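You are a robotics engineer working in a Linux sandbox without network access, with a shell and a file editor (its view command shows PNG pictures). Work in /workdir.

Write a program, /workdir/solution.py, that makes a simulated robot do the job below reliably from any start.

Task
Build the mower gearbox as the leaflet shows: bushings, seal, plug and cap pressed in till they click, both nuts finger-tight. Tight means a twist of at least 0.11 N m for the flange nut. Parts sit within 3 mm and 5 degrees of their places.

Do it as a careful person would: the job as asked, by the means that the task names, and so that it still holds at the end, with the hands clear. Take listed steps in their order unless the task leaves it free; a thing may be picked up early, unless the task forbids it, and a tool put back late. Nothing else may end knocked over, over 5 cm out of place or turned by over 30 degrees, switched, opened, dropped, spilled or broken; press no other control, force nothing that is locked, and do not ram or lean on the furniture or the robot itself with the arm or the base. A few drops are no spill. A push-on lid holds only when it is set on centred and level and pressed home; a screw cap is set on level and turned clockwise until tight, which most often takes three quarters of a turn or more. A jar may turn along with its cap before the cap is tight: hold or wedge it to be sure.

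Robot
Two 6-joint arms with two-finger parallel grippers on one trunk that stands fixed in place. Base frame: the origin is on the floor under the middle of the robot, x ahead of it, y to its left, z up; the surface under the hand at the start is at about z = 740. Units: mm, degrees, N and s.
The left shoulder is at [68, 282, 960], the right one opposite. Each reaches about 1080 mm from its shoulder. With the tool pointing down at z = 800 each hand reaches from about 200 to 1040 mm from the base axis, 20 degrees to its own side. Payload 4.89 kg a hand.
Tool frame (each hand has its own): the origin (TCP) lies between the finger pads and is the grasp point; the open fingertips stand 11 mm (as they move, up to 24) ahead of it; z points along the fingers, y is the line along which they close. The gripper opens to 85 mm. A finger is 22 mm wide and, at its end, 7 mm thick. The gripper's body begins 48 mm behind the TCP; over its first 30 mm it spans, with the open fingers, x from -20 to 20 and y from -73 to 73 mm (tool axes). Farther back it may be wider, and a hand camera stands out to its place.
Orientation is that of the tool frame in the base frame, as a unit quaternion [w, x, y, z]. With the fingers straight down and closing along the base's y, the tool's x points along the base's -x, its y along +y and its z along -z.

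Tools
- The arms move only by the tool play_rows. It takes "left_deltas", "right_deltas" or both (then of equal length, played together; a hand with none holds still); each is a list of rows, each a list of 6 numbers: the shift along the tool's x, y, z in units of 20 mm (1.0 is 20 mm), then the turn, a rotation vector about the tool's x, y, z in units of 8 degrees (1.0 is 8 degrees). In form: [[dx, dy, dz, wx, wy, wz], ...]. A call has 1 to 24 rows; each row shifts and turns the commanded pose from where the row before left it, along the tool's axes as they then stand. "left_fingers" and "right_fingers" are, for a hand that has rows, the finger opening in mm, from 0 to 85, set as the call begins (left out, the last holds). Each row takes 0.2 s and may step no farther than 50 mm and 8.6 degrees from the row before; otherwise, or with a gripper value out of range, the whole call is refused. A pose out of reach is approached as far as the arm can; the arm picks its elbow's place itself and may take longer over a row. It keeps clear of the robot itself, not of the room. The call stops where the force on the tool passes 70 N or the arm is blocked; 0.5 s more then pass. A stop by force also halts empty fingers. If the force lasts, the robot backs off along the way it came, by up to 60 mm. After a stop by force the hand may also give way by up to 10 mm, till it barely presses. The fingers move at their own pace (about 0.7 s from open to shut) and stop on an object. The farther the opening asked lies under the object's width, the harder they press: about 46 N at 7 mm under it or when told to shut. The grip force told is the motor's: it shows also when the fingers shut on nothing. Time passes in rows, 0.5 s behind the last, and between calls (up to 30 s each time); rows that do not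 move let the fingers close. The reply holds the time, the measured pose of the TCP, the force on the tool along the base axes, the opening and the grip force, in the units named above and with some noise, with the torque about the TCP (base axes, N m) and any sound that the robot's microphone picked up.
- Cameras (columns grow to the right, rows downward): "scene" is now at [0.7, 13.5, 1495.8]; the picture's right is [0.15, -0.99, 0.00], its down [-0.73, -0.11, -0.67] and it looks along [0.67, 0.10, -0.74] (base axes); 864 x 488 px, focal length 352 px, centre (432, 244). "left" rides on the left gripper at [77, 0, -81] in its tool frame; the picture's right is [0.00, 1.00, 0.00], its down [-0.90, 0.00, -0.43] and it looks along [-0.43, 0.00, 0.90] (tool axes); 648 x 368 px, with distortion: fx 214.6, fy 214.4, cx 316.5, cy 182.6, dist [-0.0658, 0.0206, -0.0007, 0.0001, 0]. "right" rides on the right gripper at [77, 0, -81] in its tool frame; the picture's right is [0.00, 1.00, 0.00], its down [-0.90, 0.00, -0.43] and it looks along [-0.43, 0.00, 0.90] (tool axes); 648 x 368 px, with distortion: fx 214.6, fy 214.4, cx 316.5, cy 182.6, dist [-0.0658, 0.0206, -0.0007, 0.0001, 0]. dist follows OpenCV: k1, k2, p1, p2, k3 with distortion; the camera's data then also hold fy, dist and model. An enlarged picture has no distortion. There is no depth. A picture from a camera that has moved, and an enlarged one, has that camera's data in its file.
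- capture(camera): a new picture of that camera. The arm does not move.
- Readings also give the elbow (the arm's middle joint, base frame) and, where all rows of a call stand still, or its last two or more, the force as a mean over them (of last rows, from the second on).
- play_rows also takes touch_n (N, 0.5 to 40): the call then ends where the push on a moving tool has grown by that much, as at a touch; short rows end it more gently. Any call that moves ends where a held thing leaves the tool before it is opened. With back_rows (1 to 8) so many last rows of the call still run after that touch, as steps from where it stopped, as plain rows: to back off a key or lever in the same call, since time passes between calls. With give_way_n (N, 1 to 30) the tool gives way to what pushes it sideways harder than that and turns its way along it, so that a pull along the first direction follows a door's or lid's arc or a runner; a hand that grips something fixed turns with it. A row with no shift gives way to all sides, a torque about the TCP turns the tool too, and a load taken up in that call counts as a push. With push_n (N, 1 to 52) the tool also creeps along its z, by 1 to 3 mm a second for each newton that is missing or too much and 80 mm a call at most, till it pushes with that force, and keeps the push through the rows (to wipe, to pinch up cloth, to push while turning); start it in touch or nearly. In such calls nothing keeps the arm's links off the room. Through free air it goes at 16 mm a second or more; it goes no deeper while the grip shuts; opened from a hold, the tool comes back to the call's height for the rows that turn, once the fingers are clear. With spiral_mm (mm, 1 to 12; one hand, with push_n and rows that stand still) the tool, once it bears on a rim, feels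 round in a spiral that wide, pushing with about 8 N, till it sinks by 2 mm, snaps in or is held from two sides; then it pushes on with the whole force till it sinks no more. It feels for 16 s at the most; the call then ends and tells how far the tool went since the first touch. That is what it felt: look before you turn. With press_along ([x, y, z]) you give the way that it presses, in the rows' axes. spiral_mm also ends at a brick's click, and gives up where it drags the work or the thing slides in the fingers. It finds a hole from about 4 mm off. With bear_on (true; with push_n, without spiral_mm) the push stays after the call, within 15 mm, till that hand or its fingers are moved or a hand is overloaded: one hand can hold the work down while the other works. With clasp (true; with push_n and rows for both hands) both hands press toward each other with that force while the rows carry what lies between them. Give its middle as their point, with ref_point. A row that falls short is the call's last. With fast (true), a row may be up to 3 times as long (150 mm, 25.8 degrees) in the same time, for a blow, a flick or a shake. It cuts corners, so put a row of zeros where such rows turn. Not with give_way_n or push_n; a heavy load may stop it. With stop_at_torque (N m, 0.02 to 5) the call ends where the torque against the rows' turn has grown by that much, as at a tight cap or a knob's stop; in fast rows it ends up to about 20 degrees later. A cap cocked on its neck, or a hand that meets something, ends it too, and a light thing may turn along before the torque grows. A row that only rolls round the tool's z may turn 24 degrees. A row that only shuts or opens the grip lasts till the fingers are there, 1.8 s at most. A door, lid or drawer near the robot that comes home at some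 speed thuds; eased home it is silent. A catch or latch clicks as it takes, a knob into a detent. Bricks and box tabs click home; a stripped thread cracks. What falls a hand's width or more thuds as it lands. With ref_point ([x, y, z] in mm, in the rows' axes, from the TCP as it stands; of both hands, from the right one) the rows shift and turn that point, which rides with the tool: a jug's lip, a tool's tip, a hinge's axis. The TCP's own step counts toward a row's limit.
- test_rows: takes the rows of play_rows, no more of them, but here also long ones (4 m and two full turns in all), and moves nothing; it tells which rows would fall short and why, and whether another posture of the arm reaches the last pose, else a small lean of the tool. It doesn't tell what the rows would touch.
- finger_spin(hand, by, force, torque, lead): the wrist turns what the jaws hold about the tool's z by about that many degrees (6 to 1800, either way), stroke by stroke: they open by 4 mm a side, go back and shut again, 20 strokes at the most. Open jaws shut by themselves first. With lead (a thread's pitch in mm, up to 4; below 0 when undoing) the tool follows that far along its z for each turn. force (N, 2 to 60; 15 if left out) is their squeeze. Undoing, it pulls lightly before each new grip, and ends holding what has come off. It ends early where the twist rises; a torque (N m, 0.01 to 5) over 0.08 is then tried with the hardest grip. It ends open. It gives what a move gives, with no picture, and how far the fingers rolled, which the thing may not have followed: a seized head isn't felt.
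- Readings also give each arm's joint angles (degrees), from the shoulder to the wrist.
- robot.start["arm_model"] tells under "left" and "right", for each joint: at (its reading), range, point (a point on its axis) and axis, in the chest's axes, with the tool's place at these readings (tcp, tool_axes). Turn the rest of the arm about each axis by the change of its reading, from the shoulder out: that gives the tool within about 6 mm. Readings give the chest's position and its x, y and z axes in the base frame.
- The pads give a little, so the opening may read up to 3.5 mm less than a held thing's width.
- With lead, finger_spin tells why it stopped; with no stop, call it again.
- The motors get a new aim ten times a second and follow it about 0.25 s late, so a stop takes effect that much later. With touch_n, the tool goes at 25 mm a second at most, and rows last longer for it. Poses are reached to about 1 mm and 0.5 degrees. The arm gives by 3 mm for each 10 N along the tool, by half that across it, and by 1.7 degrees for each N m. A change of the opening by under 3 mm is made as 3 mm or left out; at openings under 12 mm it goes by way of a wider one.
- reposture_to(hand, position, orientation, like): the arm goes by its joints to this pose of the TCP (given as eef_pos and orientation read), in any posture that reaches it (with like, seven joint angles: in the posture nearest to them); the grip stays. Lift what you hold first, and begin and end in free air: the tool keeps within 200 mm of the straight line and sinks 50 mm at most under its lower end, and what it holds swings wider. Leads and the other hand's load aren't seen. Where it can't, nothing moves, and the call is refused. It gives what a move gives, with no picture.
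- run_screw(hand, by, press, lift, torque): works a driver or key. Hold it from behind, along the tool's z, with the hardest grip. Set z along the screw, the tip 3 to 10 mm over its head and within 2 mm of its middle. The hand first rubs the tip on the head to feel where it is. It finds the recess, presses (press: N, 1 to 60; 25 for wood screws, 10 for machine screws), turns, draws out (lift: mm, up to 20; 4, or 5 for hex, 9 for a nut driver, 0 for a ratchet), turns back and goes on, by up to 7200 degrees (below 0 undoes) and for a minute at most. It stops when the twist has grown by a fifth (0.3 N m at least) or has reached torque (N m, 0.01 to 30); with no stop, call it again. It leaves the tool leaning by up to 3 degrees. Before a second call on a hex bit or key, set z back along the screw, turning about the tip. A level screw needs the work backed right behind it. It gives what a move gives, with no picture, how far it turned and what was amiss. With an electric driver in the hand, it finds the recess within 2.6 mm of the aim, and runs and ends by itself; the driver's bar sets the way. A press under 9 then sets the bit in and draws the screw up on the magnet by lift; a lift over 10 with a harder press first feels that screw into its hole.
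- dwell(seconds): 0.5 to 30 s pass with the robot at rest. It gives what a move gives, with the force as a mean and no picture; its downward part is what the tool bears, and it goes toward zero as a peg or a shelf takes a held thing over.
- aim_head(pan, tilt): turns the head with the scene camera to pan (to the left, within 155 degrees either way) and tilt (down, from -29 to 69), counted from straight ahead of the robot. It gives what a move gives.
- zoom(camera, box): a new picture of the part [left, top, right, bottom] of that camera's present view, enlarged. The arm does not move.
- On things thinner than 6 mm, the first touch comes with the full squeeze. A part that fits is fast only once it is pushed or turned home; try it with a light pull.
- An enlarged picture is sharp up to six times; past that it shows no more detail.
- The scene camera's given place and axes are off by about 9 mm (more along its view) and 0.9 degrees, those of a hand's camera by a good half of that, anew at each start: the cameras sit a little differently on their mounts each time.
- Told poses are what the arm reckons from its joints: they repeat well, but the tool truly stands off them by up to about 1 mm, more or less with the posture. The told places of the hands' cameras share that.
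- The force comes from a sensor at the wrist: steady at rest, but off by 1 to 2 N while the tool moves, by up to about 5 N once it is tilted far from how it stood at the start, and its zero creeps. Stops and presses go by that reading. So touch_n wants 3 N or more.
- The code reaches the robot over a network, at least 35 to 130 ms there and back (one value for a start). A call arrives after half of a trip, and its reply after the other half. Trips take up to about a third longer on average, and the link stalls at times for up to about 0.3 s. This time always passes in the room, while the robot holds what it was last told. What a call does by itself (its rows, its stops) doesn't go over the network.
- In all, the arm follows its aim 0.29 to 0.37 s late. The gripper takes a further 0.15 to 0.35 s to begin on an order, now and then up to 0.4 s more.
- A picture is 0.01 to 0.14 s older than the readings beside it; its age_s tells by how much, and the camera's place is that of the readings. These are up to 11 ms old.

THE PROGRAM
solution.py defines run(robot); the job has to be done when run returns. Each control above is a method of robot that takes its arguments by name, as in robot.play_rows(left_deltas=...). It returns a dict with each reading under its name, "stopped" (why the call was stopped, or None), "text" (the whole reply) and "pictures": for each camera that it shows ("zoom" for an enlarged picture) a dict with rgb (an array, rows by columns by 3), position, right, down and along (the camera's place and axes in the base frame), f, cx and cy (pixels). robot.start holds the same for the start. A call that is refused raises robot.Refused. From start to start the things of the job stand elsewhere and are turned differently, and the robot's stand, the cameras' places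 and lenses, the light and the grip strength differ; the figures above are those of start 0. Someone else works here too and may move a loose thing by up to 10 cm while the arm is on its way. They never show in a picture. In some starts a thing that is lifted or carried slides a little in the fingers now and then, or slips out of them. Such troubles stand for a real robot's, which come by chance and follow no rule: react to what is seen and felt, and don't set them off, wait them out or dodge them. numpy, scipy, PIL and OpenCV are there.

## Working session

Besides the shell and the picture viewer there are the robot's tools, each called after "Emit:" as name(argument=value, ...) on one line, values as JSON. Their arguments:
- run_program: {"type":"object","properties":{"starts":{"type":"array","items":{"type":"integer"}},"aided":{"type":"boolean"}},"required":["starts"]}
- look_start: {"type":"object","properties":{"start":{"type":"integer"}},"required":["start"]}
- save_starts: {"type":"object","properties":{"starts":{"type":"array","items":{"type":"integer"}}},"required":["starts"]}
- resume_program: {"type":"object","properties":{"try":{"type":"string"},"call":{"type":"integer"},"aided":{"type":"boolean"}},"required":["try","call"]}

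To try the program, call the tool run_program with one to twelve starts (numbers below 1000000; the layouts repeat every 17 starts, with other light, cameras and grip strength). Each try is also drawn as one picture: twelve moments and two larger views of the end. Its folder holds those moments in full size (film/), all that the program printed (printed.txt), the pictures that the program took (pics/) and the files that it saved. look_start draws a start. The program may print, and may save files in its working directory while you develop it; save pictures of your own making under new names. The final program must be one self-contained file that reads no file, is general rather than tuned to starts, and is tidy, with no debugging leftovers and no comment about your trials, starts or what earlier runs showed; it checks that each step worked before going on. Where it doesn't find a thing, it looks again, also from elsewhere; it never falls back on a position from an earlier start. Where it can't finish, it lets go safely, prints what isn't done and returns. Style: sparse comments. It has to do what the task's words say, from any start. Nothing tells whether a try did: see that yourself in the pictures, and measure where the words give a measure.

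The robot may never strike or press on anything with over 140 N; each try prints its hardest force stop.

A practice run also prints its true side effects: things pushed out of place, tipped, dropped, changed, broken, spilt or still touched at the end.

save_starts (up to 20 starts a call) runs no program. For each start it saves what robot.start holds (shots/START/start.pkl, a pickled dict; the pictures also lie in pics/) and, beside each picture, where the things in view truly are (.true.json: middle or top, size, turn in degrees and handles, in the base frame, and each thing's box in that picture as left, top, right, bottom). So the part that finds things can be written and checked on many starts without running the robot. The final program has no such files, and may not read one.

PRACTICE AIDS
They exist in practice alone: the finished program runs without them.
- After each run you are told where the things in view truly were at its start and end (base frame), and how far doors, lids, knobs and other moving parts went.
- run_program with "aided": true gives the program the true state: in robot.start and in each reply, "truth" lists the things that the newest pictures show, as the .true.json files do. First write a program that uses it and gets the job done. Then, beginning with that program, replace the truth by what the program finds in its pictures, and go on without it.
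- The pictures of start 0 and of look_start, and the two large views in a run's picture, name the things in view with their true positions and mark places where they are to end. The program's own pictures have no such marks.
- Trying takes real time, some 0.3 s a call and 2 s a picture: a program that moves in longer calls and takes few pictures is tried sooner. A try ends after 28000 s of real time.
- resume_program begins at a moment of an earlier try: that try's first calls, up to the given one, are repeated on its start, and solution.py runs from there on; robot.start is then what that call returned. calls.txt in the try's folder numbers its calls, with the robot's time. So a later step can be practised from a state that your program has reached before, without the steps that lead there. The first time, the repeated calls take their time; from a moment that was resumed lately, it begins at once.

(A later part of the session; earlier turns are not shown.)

```bash
cd /workdir; ls; ls dev dev/src; wc -l dev/src/*; cat dev/src/10_geometry.py dev/src/20_shapes.py
```

```text
dev
pics
runs
shots
solution.py
start0
dev:
S.py
build.py
devhooks.py
fitcase.py
fitparts.py
lib0.py
meas.py
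mos.py
src
tail_phys.py
tail_survey.py

dev/src:
10_geometry.py
20_shapes.py
30_vision.py
40_hand.py
50_bench.py
60_worker.py
70_job.py
   70 dev/src/10_geometry.py
  221 dev/src/20_shapes.py
  289 dev/src/30_vision.py
  165 dev/src/40_hand.py
  102 dev/src/50_bench.py
  179 dev/src/60_worker.py
  136 dev/src/70_job.py
 1162 total
"""Builds the mower gearbox in the order of its leaflet.

Every part has an edge model that is found and fitted in the pictures of the hand cameras.
Poses are 4 x 4 matrices in mm; a part's origin is the middle of its foot, its z points up.
"""
from collections import namedtuple

import cv2
import numpy as np
from numpy.linalg import inv, norm
from scipy.optimize import least_squares
from scipy.spatial.transform import Rotation


class Trouble(Exception):
    """A step did not work out."""


# ---------------------------------------------------------------- poses

def move(x=0.0, y=0.0, z=0.0):
    T = np.eye(4)
    T[:3, 3] = x, y, z
    return T


def turn(x=0.0, y=0.0, z=0.0):
    T = np.eye(4)
    T[:3, :3] = Rotation.from_rotvec([x, y, z], degrees=True).as_matrix()
    return T


def screw(v):
    return move(*v[:3]) @ turn(*v[3:])


def gap(A, B):
    """Shift and turn that lead from A to B, in the axes of A."""
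    D = inv(A) @ B
    return np.r_[D[:3, 3], Rotation.from_matrix(D[:3, :3]).as_rotvec(degrees=True)]


def apply(T, points):
    return np.asarray(points, float) @ T[:3, :3].T + T[:3, 3]


def wrap(angle, period=360.0):
    return (angle + period / 2) % period - period / 2


def heading(T):
    q = Rotation.from_matrix(T[:3, :3]).as_quat()
    return wrap(2 * np.degrees(np.arctan2(q[2], q[3])))


def bearing(v):
    return np.degrees(np.arctan2(v[1], v[0]))


def lean(T):
    return np.degrees(np.arccos(np.clip(T[2, 2], -1, 1)))


DOWN = turn(y=180)


def tool(point, yaw, pitch=0.0):
    """Fingers down; at yaw 0 the camera is on the robot's side and a negative pitch points away from it."""
    return move(*point) @ turn(z=yaw) @ DOWN @ turn(y=pitch)


# ---------------------------------------------------------------- shapes

def ring(r, z, x=0.0, y=0.0):
    a = np.linspace(0, 2 * np.pi, int(np.clip(5 * r, 20, 72)), endpoint=False)
    return np.c_[x + r * np.cos(a), y + r * np.sin(a), 0 * a + z, -np.sin(a), np.cos(a), 0 * a]


def line(a, b, pitch=2.0):
    a, d = np.array(a, float), np.subtract(b, a)
    n = max(1, round(norm(d) / pitch))
    return np.c_[a + np.outer(np.arange(n) + 0.5, d / n), np.tile(d / norm(d), (n, 1))]


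def outline(plan, z, pitch=1.3):
    return np.vstack([line([*a, z], [*b, z], pitch) for a, b in zip(plan, np.roll(plan, -1, 0))])


def hexagon(flats, z):
    a = np.radians(np.arange(0, 360, 60))
    return outline(np.c_[np.cos(a), np.sin(a)] * flats / np.sqrt(3), z)


def teeth(count, z):
    """Gear outline of module 2 with a tooth on the x axis."""
    flank = [(count - 2.6, 1.18 + count / 38), (count, 1.42), (count + 1.65, 0.6)]
    tooth = np.array([(r, -w) for r, w in flank] + flank[::-1])
    return outline(np.vstack([tooth @ turn(z=-k * 360 / count)[:2, :2] for k in range(count)]), z, 2.5)


def rod(r, z0, z1, bore=0.0, x=0.0, y=0.0):
    return x, y, r, z0, z1, bore


def box(x0, x1, y0, y1, z0, z1):
    return min(x0, x1), min(y0, y1), z0, max(x0, x1), max(y0, y1), z1


def corners(b):
    return np.stack(np.meshgrid(*np.reshape(b, (2, 3)).T), -1).reshape(-1, 3)


class Shape:
    """Sharp edges, rods that show their sides, and fill (rods, boxes) that only hides and hinders."""

    def __init__(self, name, edges, rods=(), fill=(), boxes=(), period=0.0):
        self.name, self.period = name, period
        self.edges = np.vstack([np.zeros((0, 6)), *edges])
        self.rods = np.reshape(rods, (-1, 6)).astype(float)
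        self.tubes = np.reshape([*rods, *fill], (-1, 6)).astype(float)
        self.boxes = np.reshape(boxes, (-1, 6)).astype(float)
        skin = [ring(r, z, x, y) for x, y, r, z0, z1, _ in self.tubes for z in np.linspace(z0, z1, 2 + int(z1 - z0) // 8)]
        for x0, y0, z0, x1, y1, z1 in self.boxes:
            plan = [(x0, y0), (x1, y0), (x1, y1), (x0, y1)]
            skin += [outline(plan, z, 3.0) for z in np.linspace(z0, z1, 2 + int(z1 - z0) // 8)]
        self.skin = np.vstack([self.edges, *skin])[:, :3]
        self.height = self.skin[:, 2].max()
        self.radius = norm(self.skin[:, :2], axis=1).max()

    def sides(self, eye):
        out = []
        for x, y, r, z0, z1, _ in self.rods:
            d = eye[:2] - (x, y)
            if norm(d) > 1.5 * r and z1 - z0 > 3:
                for a in np.arctan2(d[1], d[0]) + np.array([1, -1]) * np.arccos(r / norm(d)):
                    foot = [x + r * np.cos(a), y + r * np.sin(a)]
                    slant = norm(d) / norm([*d, eye[2] - z1])
                    out.append(line([*foot, z0 + 0.5], [*foot, z1 - 0.5], 1.2 / slant))
        return out

    def hides(self, points, eye, margin):
        """Whether the solids, grown by the margin, lie between the points and the eye."""
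        p, d = points[:, None], (eye - points)[:, None] + 1e-9
        near, far = (self.boxes[:, :3] - margin - p) / d, (self.boxes[:, 3:] + margin - p) / d
        depth = np.minimum(np.maximum(near, far).min(2), 1) - np.maximum(np.minimum(near, far).max(2), 0)
        off, flat = p[..., :2] - self.tubes[:, :2], (d[..., :2] ** 2).sum(2)
        middle = -(off * d[..., :2]).sum(2) / flat

        def half(r):
            return np.sqrt(np.maximum(middle ** 2 - ((off ** 2).sum(2) - np.maximum(r, 0) ** 2) / flat, 0))

        outer, inner = half(self.tubes[:, 2] + margin), half(self.tubes[:, 5] - margin * (self.tubes[:, 5] > 0))
        low, high = ((self.tubes[:, k] + s * margin - p[..., 2]) / d[..., 2] for k, s in ((3, -1), (4, 1)))
        a = np.maximum(np.maximum(np.minimum(low, high), middle - outer), 0)
        b = np.minimum(np.minimum(np.maximum(low, high), middle + outer), 1)
        through = b - a - np.maximum(np.minimum(b, middle + inner) - np.maximum(a, middle - inner), 0)
        return (np.hstack([depth, through]) * norm(d, axis=2) > 0.2).any(1)


BORES = (-45.0, -7.0, 31.0)
STUDS = ((-78.0, 28.0), (78.0, -28.0))
DOWEL_HOLES = ((78.0, 28.0), (-78.0, -28.0))


def ear(x, y, z):
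    s = np.sign(x)
    return [line((s * 87.5, y - 5, z), (s * 87.5, y + 5, z), 1.3),
            *(line((x - 5, y + k, z), (x + 5, y + k, z), 1.3) for k in (-10, 10))]


def case_shape():
    edges, boxes = [ring(8.9, 12, x) for x in BORES], []
    for s in (1, -1):
        edges += [line((-60, s * 38, 24), (60, s * 38, 24), 3), line((s * 69, -14, 24), (s * 69, 14, 24)),
                  line((-58, s * 32.85, 24), (58, s * 32.85, 24), 3), line((s * 63.85, -28, 24), (s * 63.85, 28, 24))]
        boxes += [box(-69, 69, s * 32.85, s * 38, 0, 24), box(s * 63.85, s * 69, -38, 38, 0, 24)]
    for x, y in STUDS + DOWEL_HOLES:
        edges += [*ear(x, y, 24), ring(3, 71, x, y) if x * y < 0 else ring(6.05, 24, x, y)]
        boxes.append(box(x - 9.5, x + 9.5, y - 10, y + 10, 0, 24))
    return Shape("case", edges, [rod(3.75, 26, 54, 0, *p) for p in STUDS],
                 [rod(4, 54, 70, 0, *p) for p in STUDS], boxes, 360)


def cover_shape():
    edges = [ring(r, z, x) for x in BORES for r, z in ((11.5, 45), (5.8, 45))]
    boxes = [box(-69, 69, -38, 38, 0, 33)]
    for s in (1, -1):
        edges += [line((-60, s * 38, 33), (60, s * 38, 33), 3), line((s * 69, -14, 33), (s * 69, 14, 33))]
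    for x, y in STUDS + DOWEL_HOLES:
        top = 33 if x * y < 0 else 22
        edges += ear(x, y, top) + [ring(4.45, 33, x, y)] * (top == 33)
        boxes.append(box(x - 9.5, x + 9.5, y - 10, y + 10, 0, top))
    return Shape("cover", edges, [rod(12.4, 33, 44.1, 5.3, x) for x in BORES], (), boxes, 360)


CASE, COVER = case_shape(), cover_shape()
RACK_HOLES = ((25, 0), (25, 60), (25, -58), (-28, 60), (-28, 5))
RACK = Shape("rack", [outline([(50, 90), (-50, 90), (-50, -90), (50, -90)], 18, 4), *(ring(5.9, 18, *p) for p in RACK_HOLES)],
             boxes=[box(-50, 50, -90, 90, 0, 18)], period=360)
BUSHING = Shape("bushing", [ring(10.8, 11.5), ring(11, 7.7), ring(6.25, 11.7), ring(5.25, 10.6)],
                [rod(11, 7.7, 11.3, 5.25), rod(7.6, 1, 7.7, 5.25)])
INPUT = Shape("input shaft",
              [teeth(12, 23.2), ring(7.5, 46.2), ring(5, 65.5), hexagon(7.95, 80.3), ring(3, 90.4), ring(2.1, 91.3)],
              [rod(7.5, 23.2, 46.2), rod(5, 46.8, 65.5), rod(3, 81.5, 90.4), rod(5, 1.2, 12.5)],
              [rod(12, 13, 23.2), rod(4.1, 65.5, 80.3)], period=60)
IDLER = Shape("idler shaft", [ring(3.8, 55), ring(4.95, 53.75)], [rod(4.95, 13, 53.75)], [rod(4.95, 0, 13)])
CLUSTER = Shape("cluster gear", [teeth(26, 10), teeth(12, 32), ring(5.9, 32)],
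                fill=[rod(26, 0, 10, 5.3), rod(12.5, 10, 32, 5.9)], period=180)
OUTPUT = Shape("output gear", [teeth(26, 34.9), ring(9.4, 46), ring(8.6, 46.8), ring(4.96, 86.2), ring(3.6, 87.7)],
               [rod(9.4, 34.9, 46), rod(4.96, 46.8, 86.2), rod(5, 1.2, 12.5)],
               [rod(26, 25, 34.9), rod(9.4, 12.5, 25)], period=360 / 26)
DOWEL = Shape("dowel pin", [ring(3.7, 21.2), ring(5, 19.8)], [rod(5, 1.3, 19.8)])
NUT = Shape("flange nut", [hexagon(13.5, 12), ring(4.4, 12), ring(8.75, 1.8)],
            fill=[rod(6.9, 1.8, 12, 4.4), rod(8.75, 0, 1.8, 4.4)], period=60)
PLUG = Shape("vent plug", [ring(6.5, 17.8), ring(8, 16.3), ring(8, 8)], [rod(8, 8, 16.3), rod(5.1, 1, 8)])
SEAL = Shape("oil seal", [ring(11.4, 8), ring(12.1, 7.1), ring(12.1, 0.6), ring(6.3, 8), ring(5.3, 7)],
             [rod(12.1, 0.6, 7.1, 5.3)])
PULLEY = Shape("pulley", [ring(23.9, 15), ring(23.9, 1), hexagon(10.6, 15), hexagon(8.5, 13.8)],
               fill=[rod(23.9, 13.5, 15, 6), rod(23.9, 0, 1.5, 4.3), rod(16, 1.5, 13.5, 4.9)], period=60)
CAP = Shape("push cap", [ring(7, 12.3), ring(9, 10.3), ring(9, 0.3)], [rod(9, 0.3, 10.3)])

# Count; a ring on a top face (radius, height); that face's tint (red, yellow, lightness).
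KIT = {
    BUSHING: (3, 8.6, 11.7, (0.38, 0.62, -0.3)),
    INPUT: (1, 8.8, 23.2, (0.03, 0.03, -0.2)),
    IDLER: (1, 2, 55, (0.04, 0.0, -0.85)),
    CLUSTER: (1, 19, 10, (0.2, 0.75, -0.1)),
    OUTPUT: (1, 17, 34.9, (0.02, 0.0, -0.45)),
    DOWEL: (2, 2, 21.2, (0.08, 0.07, 0.05)),
    NUT: (2, 5.6, 12, (0.22, 0.68, -0.1)),
    PLUG: (1, 4, 17.8, (0.02, 0.05, 0.35)),
    SEAL: (1, 8.8, 8, (0.74, 0.22, -0.5)),
    PULLEY: (1, 16, 15, (0.02, 0.0, -0.7)),
    CAP: (1, 4.5, 12.3, (-0.38, -0.45, -0.4)),
}


def fingertip(opening):
    """How far the fingertips stand ahead of the TCP."""
    return np.interp(opening, [0, 12, 20, 30, 40, 55, 70, 85], [23.4, 24, 24, 23.4, 22.6, 20.2, 16.2, 11])


def gripper_boxes(opening):
    y, tip = opening / 2, fingertip(opening)
    boxes = [box(-21, 21, -75, 75, -100, -48), box(-56, 40, -40, 40, -240, -80), box(40, 101, -17, 17, -125, -80)]
    for s in (1, -1):
        boxes += [box(-11, 11, s * y, s * (y + 7.5), tip - 38, tip),
                  box(-11, 11, s * y, s * (y + 14), tip - 42, tip - 6),
                  box(-20, 20, s * min(y + 5, 24), s * (y + 33), -48, tip - 39),
                  box(-20, 20, s * min(y + 5, 14), s * min(y + 44, 75), -48, min(tip - 52, -34))]
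    return np.array(boxes)


def clearance(T, opening, cloud):
    """The least distance between the gripper at this pose and a cloud of points, 30 mm at the most."""
    points = apply(inv(T), cloud)
    points = points[(np.abs(points[:, :2]) < 130).all(1) & (points[:, 2] < 54)][:, None]
    boxes = gripper_boxes(opening)
    out = np.maximum(boxes[:, :3] - points, points - boxes[:, 3:])
    return float((norm(np.maximum(out, 0), axis=2) + np.minimum(out.max(2), 0)).min(initial=30.0))


class Thing:
    def __init__(self, shape, T):
        self.shape, self.T = shape, T

    @property
    def place(self):
        return self.T[:3, 3]

    @property
    def middle(self):
        return apply(self.T, [0, 0, self.shape.height / 2])

    def skin(self):
        return apply(self.T, self.shape.skin)

    def hides(self, points, eye, margin):
        back = inv(self.T)
        return self.shape.hides(apply(back, points), apply(back, eye), margin)

    def edges(self, eye, others=()):
        """Points and directions of the edges that the eye sees."""
        local = np.vstack([self.shape.edges, *self.shape.sides(apply(inv(self.T), eye))])
        points, along = apply(self.T, local[:, :3]), local[:, 3:] @ self.T[:3, :3].T
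        seen = ~self.hides(points, eye, -0.15)
        for other in others:
            if other is not self and seen.any():
                seen[seen] = ~other.hides(points[seen], eye, 0.6)
        return points[seen], along[seen]
```

```bash
cd /workdir; cat dev/src/30_vision.py
```

```text
# ---------------------------------------------------------------- vision

BENCH = 740.0
CAMERA_SLACK = (4, 4, 8, 0.6, 0.6, 0.6)


def edge_field(image, faint):
    """Edge direction as a doubled angle; its length nears 1 on edges that are stronger than faint."""
    gx, gy = (cv2.Sobel(image, cv2.CV_32F, k, 1 - k, scale=1 / 8) for k in (1, 0))
    xx, yy, xy = (cv2.transform(a * b, np.ones((1, 3))) for a, b in ((gx, gx), (gy, gy), (gx, gy)))
    return cv2.divide(cv2.merge([xx - yy, 2 * xy]), cv2.merge([xx + yy + faint ** 2] * 2))


def doubled(normals):
    return np.stack([normals[..., 0] ** 2 - normals[..., 1] ** 2, 2 * normals[..., 0] * normals[..., 1]], -1)


def sample(image, uv):
    grid = np.float32(uv).reshape(-1, uv.shape[-2], 2)
    out = cv2.remap(image, grid, None, cv2.INTER_LINEAR, borderMode=cv2.BORDER_REPLICATE)
    return out.reshape(*uv.shape[:-1], -1)


def told_pose(picture):
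    T = move(*picture["position"])
    T[:3, :3] = Rotation.from_matrix(np.c_[picture["right"], picture["down"], picture["along"]]).as_matrix()
    return T


class Camera:
    """What has been learnt about a camera: its pose in its told pose, and the tints of grey and of the bench."""

    def __init__(self):
        self.fix, self.grey, self.wood, self.bench = np.eye(4), np.zeros(2), np.zeros(2), BENCH


class View:
    """An enlarged picture; blockers are the things that rode in front of the camera."""

    def __init__(self, picture, camera, blockers=()):
        self.rgb, self.told, self.camera, self.blockers = picture["rgb"], told_pose(picture), camera, list(blockers)
        self.K = np.array([[picture["f"], 0, picture["cx"]], [0, picture["f"], picture["cy"]], [0, 0, 1]])
        self.image = cv2.GaussianBlur(np.log(np.float32(self.rgb) + 12), (0, 0), 0.9)
        self.field = edge_field(self.image, 0.02)
        self.light = np.median(self.image[::8, ::8, 1])

    @property
    def T(self):
        return self.told @ self.camera.fix

    @property
    def eye(self):
        return self.T[:3, 3]

    def project(self, points):
        q = apply(inv(self.T), points) @ self.K.T
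        return q[..., :2] / np.maximum(q[..., 2:], 1.0)

    def shows(self, uv):
        return ((uv > 3) & (uv < np.array(self.rgb.shape[1::-1]) - 4)).all(-1)

    def trace(self, thing, others=()):
        """The visible edge points, their pixels and their normals in the picture."""
        points, along = thing.edges(self.eye, [*self.blockers, *others])
        uv = self.project(points)
        t = self.project(points + 0.1 * along) - uv
        normals = np.c_[t[:, 1], -t[:, 0]] / (norm(t, axis=1)[:, None] + 1e-9)
        keep = self.shows(uv)
        return points[keep], uv[keep], normals[keep]

    def support(self, thing, others=()):
        """From 0 where the picture has nothing to do with the thing to 1 where it shows all its edges."""
        _, uv, normals = self.trace(thing, others)
        if len(uv) < 12:
            return 0.0
        return float((sample(self.field, uv) * doubled(normals)).sum(1).mean())

    def seek(self, uv, normals, span):
        """Distance along each normal to the likeliest edge, and that edge's strength."""
        t = np.arange(-span - 1, span + 1.01, 0.5)
        spots, beside = uv[:, None] + t[:, None] * normals[:, None], normals[:, None, ::-1] * (1, -1)
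        profile = sum(sample(self.image, spots + k * beside) for k in (-1.5, 0, 1.5)) / 3
        slope, t = norm(profile[:, 2:] - profile[:, :-2], axis=2), t[2:-2]
        a, b, c = slope[:, :-2], slope[:, 1:-1], slope[:, 2:]
        merit = ((b >= a) & (b >= c)) * np.minimum(b, 0.06) * np.exp(-(t / span) ** 2)
        k = np.arange(len(uv)), merit.argmax(1)
        shift = t[k[1]] + 0.25 * (a[k] - c[k]) / np.minimum(a[k] - 2 * b[k] + c[k], -1e-6)
        return shift, b[k] * (merit[k] > 0)

    def tint(self, points):
        """Redness, yellowness and lightness at these points, counted from the castings' grey."""
        r, g, b = np.moveaxis(sample(self.image, self.project(points)), -1, 0)
        return np.stack([r - g - self.camera.grey[0], g - b - self.camera.grey[1], g - self.light], -1)


def fit(thing, views, slack, spans=(1.0, 0.6, 0.4, 0.3), others=(), with_camera=False):
    """Moves the thing onto its edges and returns its support.

    slack: how far it may be off (mm and degrees, its own axes); spans: the search distances in mm.
    With with_camera the camera's correction is fitted too.
    """
    start, fix = thing.T, views[0].camera.fix
    weight = 1 / np.r_[slack, CAMERA_SLACK if with_camera else []]
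    for span in spans:
        rows, shifts, trust, scales = [], [], [], []
        for view in views:
            points, uv, normals = view.trace(thing, others)
            if len(uv) < 8:
                continue
            T = view.T
            q = apply(inv(T), points)
            scale = view.K[0, 0] / q[:, 2]
            reach = max(span * np.median(scale), 2.0)
            shift, strength = view.seek(uv, normals, reach)
            pull = np.c_[normals, -(normals * q[:, :2]).sum(1) / q[:, 2]] * scale[:, None] @ T[:3, :3].T
            rows.append(np.hstack([
                sign * np.c_[pull @ F[:3, :3], np.radians(np.cross(points - F[:3, 3], pull)) @ F[:3, :3]]
                for sign, F in [(1, thing.T), (-1, T)][:1 + with_camera]]))
            shifts.append(shift)
            trust.append(np.minimum(strength / 0.04, 1) ** 2 * (strength > 0.008))
            scales.append(np.full(len(uv), max(reach / 4, 0.5)))
        if not rows:
            return 0.0
        A, b, trust, scales = np.vstack(rows), *map(np.concatenate, (shifts, trust, scales))
        drift = np.r_[gap(start, thing.T), gap(np.eye(4), fix) if with_camera else []]
        step = np.zeros(len(weight))
        for ease in (3, 1.5, 1, 1):
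            w = 0.3 * trust / (1 + ((b - A @ step) / (ease * scales)) ** 2)
            step = np.linalg.solve(A.T * w @ A + np.diag(weight ** 2), A.T * w @ b - weight ** 2 * drift)
        thing.T = thing.T @ screw(step[:6])
        if with_camera:
            fix[:] = fix @ screw(step[6:])
    return float(np.mean([view.support(thing, others) for view in views]))


def best_of(thing, view, poses, others=()):
    thing.T = max(poses, key=lambda T: view.support(Thing(thing.shape, T), others))


def fit_phase(thing, view, others=()):
    """Turns a toothed or six-sided thing about its axis till it matches best."""
    period, step = min(thing.shape.period, 180), 40 / thing.shape.radius
    if period:
        best_of(thing, view, [thing.T @ turn(z=a) for a in np.arange(-period / 2, period / 2, step)], others)


class TopView:
    """The edges of some views, laid on level planes of a patch of the bench; res is in mm a pixel."""

    def __init__(self, views, low, high, res, bench):
        self.low, self.res, self.bench = np.array(low, float), res, bench
        self.size = tuple(int(n) for n in np.subtract(high, low) / res)
        self.sheets, self.levels = [self.flatten(view) for view in views], {}
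        self.grid = tuple(cv2.getOptimalDFTSize(n + int(40 / res)) for n in self.size[::-1])

    def flatten(self, view):
        h, w = view.rgb.shape[:2]
        eye, T = view.eye, view.T
        rays = np.array([[0, 0, 1], [w, 0, 1], [0, h, 1], [w, h, 1]]) @ (T[:3, :3] @ inv(view.K)).T
        corners = eye[:2] + rays[:, :2] * (eye[2] - self.bench) / np.maximum(-rays[:, 2:], 0.3)
        low = np.maximum(corners.min(0), self.low - 80)
        size = np.maximum((np.minimum(corners.max(0), self.low + np.array(self.size) * self.res + 80) - low) / self.res, 8)
        size = int(size[0]), int(size[1])
        H = view.K @ inv(T)[:3] @ np.array([[self.res, 0, low[0]], [0, self.res, low[1]], [0, 0, self.bench], [0, 0, 1]])
        shrink = self.res * view.K[0, 0] / (eye[2] - self.bench)
        image = cv2.GaussianBlur(view.image, (0, 0), 0.5 * shrink) if shrink > 1.3 else view.image
        image = cv2.warpPerspective(image, H, size, flags=cv2.INTER_LINEAR | cv2.WARP_INVERSE_MAP,
                                    borderMode=cv2.BORDER_REPLICATE)
        valid = np.ones((h, w), "f4")
        for blocker in view.blockers:
            for b in blocker.shape.boxes:
                q = apply(inv(T) @ blocker.T, corners(b)) @ view.K.T
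                if q[:, 2].min() > 5:
                    cv2.fillConvexPoly(valid, cv2.convexHull(np.int32(q[:, :2] / q[:, 2:])), 0)
        valid = cv2.warpPerspective(valid, H, size, flags=cv2.INTER_NEAREST | cv2.WARP_INVERSE_MAP)
        valid = cv2.erode(valid, np.ones((5, 5)))
        field = edge_field(image, 0.035)
        field -= cv2.blur(field, (13, 13)) * 0.7
        return np.dstack([field * valid[..., None], valid]), low, eye

    def level(self, z):
        """The spectrum of the edges at this height over the bench."""
        if z not in self.levels:
            total = 0
            for sheet, low, eye in self.sheets:
                k = (eye[2] - self.bench) / (eye[2] - self.bench - z)
                M = np.c_[k * np.eye(2), (eye[:2] + k * (self.low - eye[:2]) - low) / self.res]
                total = total + cv2.warpAffine(sheet, M, self.size, flags=cv2.INTER_LINEAR | cv2.WARP_INVERSE_MAP)
            field = np.zeros((*self.grid, 2), "f4")
            field[:self.size[1], :self.size[0]] = total[..., :2] / np.maximum(total[..., 2:], 1)
            self.levels[z] = cv2.dft(field)
        return self.levels[z]

    def heat(self, points, along):
        """How well these edges, given about a point of the bench, match at each place."""
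        flat = norm(along[:, :2], axis=1) > 0.7
        points, along = points[flat], along[flat, :2] / norm(along[flat, :2], axis=1)[:, None]
        total, left = np.zeros((*self.grid, 2), "f4"), np.ones(len(points), bool)
        while left.any():
            layer = left & (points[:, 2] > points[left, 2].max() - 3 * self.res)
            left &= ~layer
            if layer.sum() < 0.08 * len(points):
                continue
            xy, votes = points[layer, :2] / self.res, -doubled(along[layer])
            kernel, cell, part = np.zeros_like(total), np.int32(np.floor(xy)), xy % 1
            for i, j in np.ndindex(2, 2):
                share = np.abs(1 - i - part[:, 0]) * np.abs(1 - j - part[:, 1])
                np.add.at(kernel, (cell[:, 1] + j, cell[:, 0] + i), votes * share[:, None])
            level = self.level(round(points[layer, 2].mean() / self.res) * self.res)
            total += cv2.mulSpectrums(level, cv2.dft(kernel), 0, conjB=True)
        return cv2.idft(total, flags=cv2.DFT_SCALE)[:self.size[1], :self.size[0], 0] / max(len(points), 1)

    def find(self, shape, stances, count=1, eye=(0, 0, 2000)):
        """The best matches as (score, thing); a stance is a pose about a point of the bench."""
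        best, which = np.full(self.size[::-1], -1, "f4"), np.zeros(self.size[::-1], int)
        for k, stance in enumerate(stances):
            heat = self.heat(*Thing(shape, stance).edges(np.array(eye, float)))
            which[heat > best] = k
            best = np.maximum(best, heat)
        found = []
        for _ in range(count):
            j, i = np.unravel_index(best.argmax(), best.shape)
            spot = move(*(self.low + self.res * np.array([i, j])), self.bench)
            found.append((float(best[j, i]), Thing(shape, spot @ stances[which[j, i]])))
            cv2.circle(best, (int(i), int(j)), int(min(shape.radius + 4, 40) / self.res), -1, -1)
        return found


STANDING = (2, 2, 0.2, 0.005, 0.005, 3)


def spot(thing, view, reach, others=(), slack=STANDING, swing=180):
    """Finds a thing that stands up to reach mm and swing degrees off where it was thought to be."""
    shape, place = thing.shape, thing.place
    res, half = np.clip(shape.radius / 50, 0.3, 1.4), shape.radius + reach
    swing = min(swing, shape.period / 2, 15 if shape is CLUSTER else 180)
    step = np.degrees(2.2 * res / shape.radius)
    stances = [move(*-place) @ thing.T @ turn(z=a) for a in np.arange(-swing, swing + 0.01, step)]
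    top = TopView([view], place[:2] - half, place[:2] + half, res, place[2])
    thing.T = top.find(shape, stances, 1, view.eye - place)[0][1].T
    spans = res * np.array([2.5, 2, 1.2, 0.8, 0.6])
    if 0 < shape.period < 360:
        fit(thing, [view], slack, spans[:2], others)
        fit_phase(thing, view, others)
    return fit(thing, [view], slack, spans, others)


def calibrate(thing, views):
    """Corrects the camera's place on its hand from views of the case or cover; returns the support."""
    fix, marks = views[0].camera.fix, [(x, y, 28) for x in (-60, 60) for y in (-30, 30)]
    seen, start = [], thing.T
    for view in views:
        own = Thing(thing.shape, start)
        spot(own, view, 25, slack=(3, 3, 5, 0.3, 0.3, 3), swing=5)
        seen.append(view.project(apply(own.T, marks)))

    def misfit(x):
        fix[:], thing.T = screw(x[:6]), start @ move(*x[6:9]) @ turn(z=x[9])
        pixels = [view.project(apply(thing.T, marks)) for view in views]
        return np.r_[np.ravel(np.subtract(pixels, seen)), x[:6] / CAMERA_SLACK]

    misfit(least_squares(misfit, np.zeros(10), loss="soft_l1").x)
    support = fit(thing, views, (3, 3, 3, 0.005, 0.005, 2), (1.5, 1.2, 1, 0.8, 0.6), with_camera=True)
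    face = apply(thing.T, [(x, y, 12 if thing.shape is CASE else 33) for x in range(-50, 51, 10) for y in (-17, 17)])
    camera = views[0].camera
    camera.grey = camera.grey + np.median(np.vstack([view.tint(face) for view in views]), axis=0)[:2]
    camera.bench = thing.place[2]
    return support


def off_colour(thing, views):
    """How much the thing's top differs from the colour of its kind; under 1 is usual."""
    _, r, z, tint = KIT[thing.shape]
    seen = [np.median(view.tint(apply(thing.T, ring(r, z)[:, :3])), axis=0) for view in views]
    return np.mean(norm(np.subtract(seen, tint) / (0.2, 0.25, 0.7), axis=1))


def bare(views, points):
    """Which points of the bench show bare wood in at least one view, and which are seen at all."""
    wood, seen = np.zeros(points.shape[:-1], bool), np.zeros(points.shape[:-1], bool)
    for view in views:
        inside = view.shows(view.project(points))
        tint, (a, b) = view.tint(points), view.camera.wood
        along, across = tint @ (a, b, 0) / (a * a + b * b), tint @ (b, -a, 0) / np.hypot(a, b)
        wood |= inside & (along > 0.55) & (along < 1.9) & (np.abs(across) < 0.065) & (np.abs(tint[..., 2]) < 0.85)
        seen |= inside
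    return wood, seen
```

```bash
cd /workdir; cat dev/src/40_hand.py dev/src/50_bench.py
```

```text
# ---------------------------------------------------------------- arms

STILL = [0.0] * 6


class Rig:
    """The robot and its latest readings."""

    def __init__(self, robot):
        self.robot, self.reply = robot, robot.start
        self.hands = [Hand(self, "left", 1), Hand(self, "right", -1)]

    def call(self, control, **arguments):
        try:
            reply = getattr(self.robot, control)(**arguments)
        except self.robot.Refused as refusal:
            raise Trouble(f"{control} was refused: {refusal}")
        if "left_eef_pos" in reply:
            self.reply = reply
            for hand in self.hands:
                if hand.load:
                    hand.load.T = hand.pose @ hand.hold
        return reply

    def play(self, rows, fingers=None, **options):
        """Plays the rows of one or both hands; tells why they were stopped, if they were."""
        count = max(map(len, rows.values()))
        for first in range(0, count, 24):
            arguments = dict(options)
            for hand, own in rows.items():
                arguments[f"{hand.name}_deltas"] = (own + [STILL] * (count - len(own)))[first:first + 24]
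                if fingers is not None:
                    arguments[f"{hand.name}_fingers"] = float(np.clip(fingers, 0, 85))
            stopped = self.call("play_rows", **arguments)["stopped"]
            if stopped:
                return stopped
        return None

    def go(self, paths, fingers=None):
        """Moves hands through free air; a path is a list of poses, each perhaps with its mm a row."""
        stopped = self.play({hand: hand.rows(path) for hand, path in paths.items()}, fingers)
        astray = [hand.name for hand in paths if hand.settle() > 12]
        if stopped or astray:
            raise Trouble(f"a move ended early: {stopped or astray}")


class Hand:
    def __init__(self, rig, name, side):
        self.rig, self.name, self.side = rig, name, side
        start = rig.robot.start
        self.lens = start["pictures"][name]
        self.mount = inv(self.pose) @ told_pose(self.lens)
        self.shoulder = np.add(start["chest position"], start["arm_model"][name]["point"][0])
        self.aim, self.camera = self.pose, Camera()
        self.load, self.hold = None, None

    def read(self, key):
        return self.rig.reply[f"{self.name}_{key}"]

    @property
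    def pose(self):
        T = move(*self.read("eef_pos"))
        T[:3, :3] = Rotation.from_quat(np.roll(self.read("orientation"), -1)).as_matrix()
        return T

    @property
    def opening(self):
        return self.read("gripper_width")

    @property
    def force(self):
        return np.array(self.rig.reply.get(f"{self.name}_mean force", self.read("ft_force")), float)

    def plane(self, T):
        """The direction in which the arm stretches out to reach this pose, and its wrist's place."""
        wrist = apply(T, [0, 0, -242]) - self.shoulder
        return bearing(wrist) + self.side * np.degrees(np.arcsin(127 / max(norm(wrist[:2]), 128))), wrist

    def roll(self, T):
        return wrap(heading(T @ DOWN) - self.plane(T)[0])

    def stretch(self, T):
        """The distance that upper arm and forearm, 817 mm together, have to span."""
        angle, wrist = self.plane(T)
        across = turn(z=angle)[:3, 1]
        link = np.cross(T[:3, 2], across)
        joint = wrist - 100 * link / norm(link)
        return norm(joint - across * (joint @ across)) if norm(link) > 0.5 else 1000.0

    def reaches(self, T, spare=0.0):
        return 250 < self.stretch(T) < 797 - spare and abs(self.roll(T)) < 163

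    def rows(self, path):
        """Rows along the path from the present aim; the wrist turns the way that avoids its stop."""
        rows = []
        for leg in path:
            if leg is None:
                rows.append(STILL)
                continue
            goal, step = leg if isinstance(leg, tuple) else (leg, 45.0)
            start = self.aim
            yaws = [self.roll(T) + self.plane(T)[0] for T in (start, goal)]
            tilts = [gap(turn(z=yaw) @ DOWN, T)[3:] for yaw, T in zip(yaws, (start, goal))]
            shift, swing = goal[:3, 3] - start[:3, 3], np.hypot(yaws[1] - yaws[0], norm(tilts[1] - tilts[0]))
            count = int(max(1, np.ceil(norm(shift) / step), np.ceil(swing / min(7.6, step))))
            for t in np.arange(1, count + 1) / count:
                T = tool(start[:3, 3] + t * shift, yaws[0] + t * (yaws[1] - yaws[0]))
                T = T @ turn(*(tilts[0] + t * (tilts[1] - tilts[0])))
                T = move(*turn(z=self.plane(T)[0])[:3, 0] * -np.clip(self.stretch(T) - 802, 0, 60)) @ T
                for left in range(int(norm(T[:3, 3] - self.aim[:3, 3]) / 49) + 1, 0, -1):
                    row = gap(self.aim, T) / left
                    rows.append((row / [20, 20, 20, 8, 8, 8]).tolist())
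                    self.aim = self.aim @ screw(row)
        return rows

    def settle(self):
        """Brings the reckoned aim nearer to the measured pose and tells how far they were apart."""
        off = gap(self.aim, self.pose)
        self.aim = self.aim @ screw(off * np.repeat([1 if norm(off[:3]) > 1 else 0.35, 1 if norm(off[3:]) > 0.5 else 0.35], 3))
        return norm(off[:3]) + norm(off[3:])

    def go(self, *path, fingers=None):
        self.rig.go({self: path}, fingers)

    def blockers(self):
        fingers = Thing(Shape("fingers", [], boxes=gripper_boxes(self.opening)[3:]), self.pose)
        return [fingers, self.load] if self.load else [fingers]

    def lowest(self, T):
        """The height of the lowest point of the hand and its load at this pose."""
        points = [corners(b) for b in gripper_boxes(self.opening)]
        if self.load:
            points.append(apply(self.hold, self.load.shape.skin))
        return apply(T, np.vstack(points))[:, 2].min()

    def grip(self, opening):
        self.rig.play({self: [STILL] * 2}, opening)

    def lookouts(self, point, yaw, distance, pitch=0.0, slant=0.0):
        """Poses whose camera sees the point from that far, slant degrees off the fingers' direction.

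        Each leans a little more toward the shoulder than the one before.
        """
        ray = turn(y=-slant)[:3, 2] * distance
        T = tool((0, 0, 0), yaw, pitch) @ move(*-(self.mount @ self.camera.fix)[:3, 3] - ray)
        axis = turn(z=bearing(point - self.shoulder))[:3, 1]
        return filter(self.reaches, (move(*point) @ turn(*-tilt * axis) @ T for tilt in range(0, 50, 4)))

    def zoom(self, box):
        picture = self.rig.call("zoom", camera=self.name, box=[float(b) for b in box])["pictures"]["zoom"]
        return View(picture, self.camera, self.blockers())

    def snap(self, points, margin=4.0):
        """An enlarged picture of these points and a margin (mm) round them."""
        q = apply(inv(self.pose @ self.mount @ self.camera.fix), np.reshape(points, (-1, 3)))
        lens, xy = self.lens, q[:, :2] / np.maximum(q[:, 2:], 20)
        r2 = np.minimum((xy ** 2).sum(1, keepdims=True), 3)
        uv = lens["f"] * xy * (1 + lens["dist"][0] * r2 + lens["dist"][1] * r2 ** 2) + (lens["cx"], lens["cy"])
        size = np.array(lens["rgb"].shape[1::-1])
        need = np.ptp(uv, axis=0) + 2 * margin * lens["f"] / np.median(q[:, 2])
        half = size / 2 * np.clip((need / size).max(), 1 / 6, 1)
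        middle = np.clip((uv.min(0) + uv.max(0)) / 2, half, size - half)
        return self.zoom([*middle - half, *middle + half])


# ---------------------------------------------------------------- the bench

LOW, HIGH = np.array([330.0, -560.0]), np.array([1170.0, 720.0])
CELL = 4.0
USUAL = {INPUT: 0.55, OUTPUT: 0.65, CLUSTER: 0.68, DOWEL: 0.68}


def stances(shape, z=0.0):
    period = {INPUT: 30, CLUSTER: 360 / 26}.get(shape, shape.period)
    return [move(z=z) @ turn(z=a) for a in np.linspace(0, period, 90 if period == 360 else 4 if period else 1, endpoint=False)]


def showing(views, thing):
    ends = apply(thing.T, [(0, 0, 0), (0, 0, min(thing.shape.height, 56))])
    return [view for view in views if view.shows(view.project(ends)).all()]


def overlap(a, b):
    """Whether two things would stand in each other."""
    small, large = sorted((a, b), key=lambda thing: thing.shape.radius)
    if norm(a.middle[:2] - b.middle[:2]) > large.shape.radius + large.shape.height:
        return False
    hull = cv2.convexHull(np.float32(large.skin()[:, :2]))
    return cv2.pointPolygonTest(hull, tuple(map(float, small.middle[:2])), True) > -0.6 * small.shape.radius


class Bench:
    """What stands where, as far as the cameras have seen."""

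    def __init__(self):
        self.loose, self.wrong, self.rack = [], [], None
        self.cells = np.dstack(np.meshgrid(*(np.arange(a, b, CELL) for a, b in zip(LOW, HIGH)), [BENCH], indexing="ij"))
        self.free = np.zeros(self.cells.shape[:2], bool)
        self.strangers = np.zeros((0, 3))

    def map_wood(self, groups):
        for views in groups:
            tints = [view.tint(self.cells)[view.shows(view.project(self.cells))] for view in views]
            views[0].camera.wood = np.median(np.vstack(tints), axis=0)[:2]
        wood, seen = bare(sum(groups, []), self.cells)
        self.free = cv2.medianBlur(np.uint8(wood), 3) > 0
        self.taken = seen & ~self.free & (np.cumsum(self.free, axis=0) > 12)

    def map_strangers(self, known):
        """Whatever else covers the wood is taken to be the taller the wider it is."""
        taken = np.uint8(self.taken)
        for thing in known:
            hull = cv2.convexHull(np.int32((thing.skin()[:, 1::-1] - LOW[::-1]) / CELL + 0.5))
            cv2.fillConvexPoly(taken, hull, 0)
            cv2.polylines(taken, [hull], True, 0, 3 + int(thing.shape.height / 10))
        depth = CELL * cv2.distanceTransform(taken, cv2.DIST_L2, 3)
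        tops = self.cells + np.minimum(12 + 2.2 * depth, 270)[..., None] * (0, 0, 1)
        self.strangers = tops[depth > CELL]

    def foot(self, camera, place):
        """The height at which a thing stands there: a hole of the rack takes it 6 mm over the bench."""
        if self.rack is not None:
            holes = apply(self.rack.T, [(x, y, 0) for x, y in RACK_HOLES])
            if norm(holes[:, :2] - place[:2], axis=1).min() < 6:
                return camera.bench + 6
        return camera.bench

    def on_wood(self, thing, views):
        """The share of bare wood round a thing."""
        if self.rack is not None and overlap(thing, self.rack):
            return float(thing.place[2] > self.rack.place[2] + 3)
        wood, seen = bare(views, thing.place + ring(thing.shape.radius + 7, 0)[:, :3])
        return wood.sum() / max(seen.sum(), 1)

    def suspects(self, views, shapes, low, high, known):
        """Things of these shapes that the views of one camera may show, each with its merit."""
        camera, out = views[0].camera, []
        top = TopView(views, low, high, 1.0, camera.bench)
        for shape in shapes:
            found = top.find(shape, stances(shape), 25)
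            if self.rack is not None and shape in (INPUT, IDLER, OUTPUT, DOWEL):
                found += [hit for hit in top.find(shape, stances(shape, 6), 25) if overlap(hit[1], self.rack)]
            for _, thing in found:
                own = showing(views, thing)
                if not own or abs(thing.place[2] - self.foot(camera, thing.place)) > 1:
                    continue
                doubt = 0.3 * max(off_colour(thing, own) - 0.7, 0) + max(0.85 - self.on_wood(thing, own), 0)
                if doubt > 0.5 or any(overlap(thing, other) for other in known):
                    continue
                racked = thing.place[2] > camera.bench + 3
                fits = [Thing(shape, thing.T) for _ in own]
                support = np.mean([fit(t, [view], (1, 1, 0.7, 0.005, 0.005, 5), (1.5, 1.2, 1)) for t, view in zip(fits, own)])
                doubt += 0.1 * max(np.ptp([t.place[:2] for t in fits], axis=0).max() - 1, 0)
                doubt += {IDLER: 0.3 * (not racked), DOWEL: 0.4 * racked}.get(shape, 0)
                out.append((support / USUAL.get(shape, 0.85) - doubt, thing))
        return out

    def admit(self, suspects, wanted):
        """Takes the likeliest suspects as the wanted things."""
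        wanted = list(wanted)
        for merit, thing in sorted(suspects, key=lambda hit: -hit[0] + 0.4 * (hit[1].shape is DOWEL)):
            if merit > 0.55 and thing.shape in wanted and not any(overlap(thing, other) for other in self.loose):
                wanted.remove(thing.shape)
                self.loose.append(thing)
        return wanted
```

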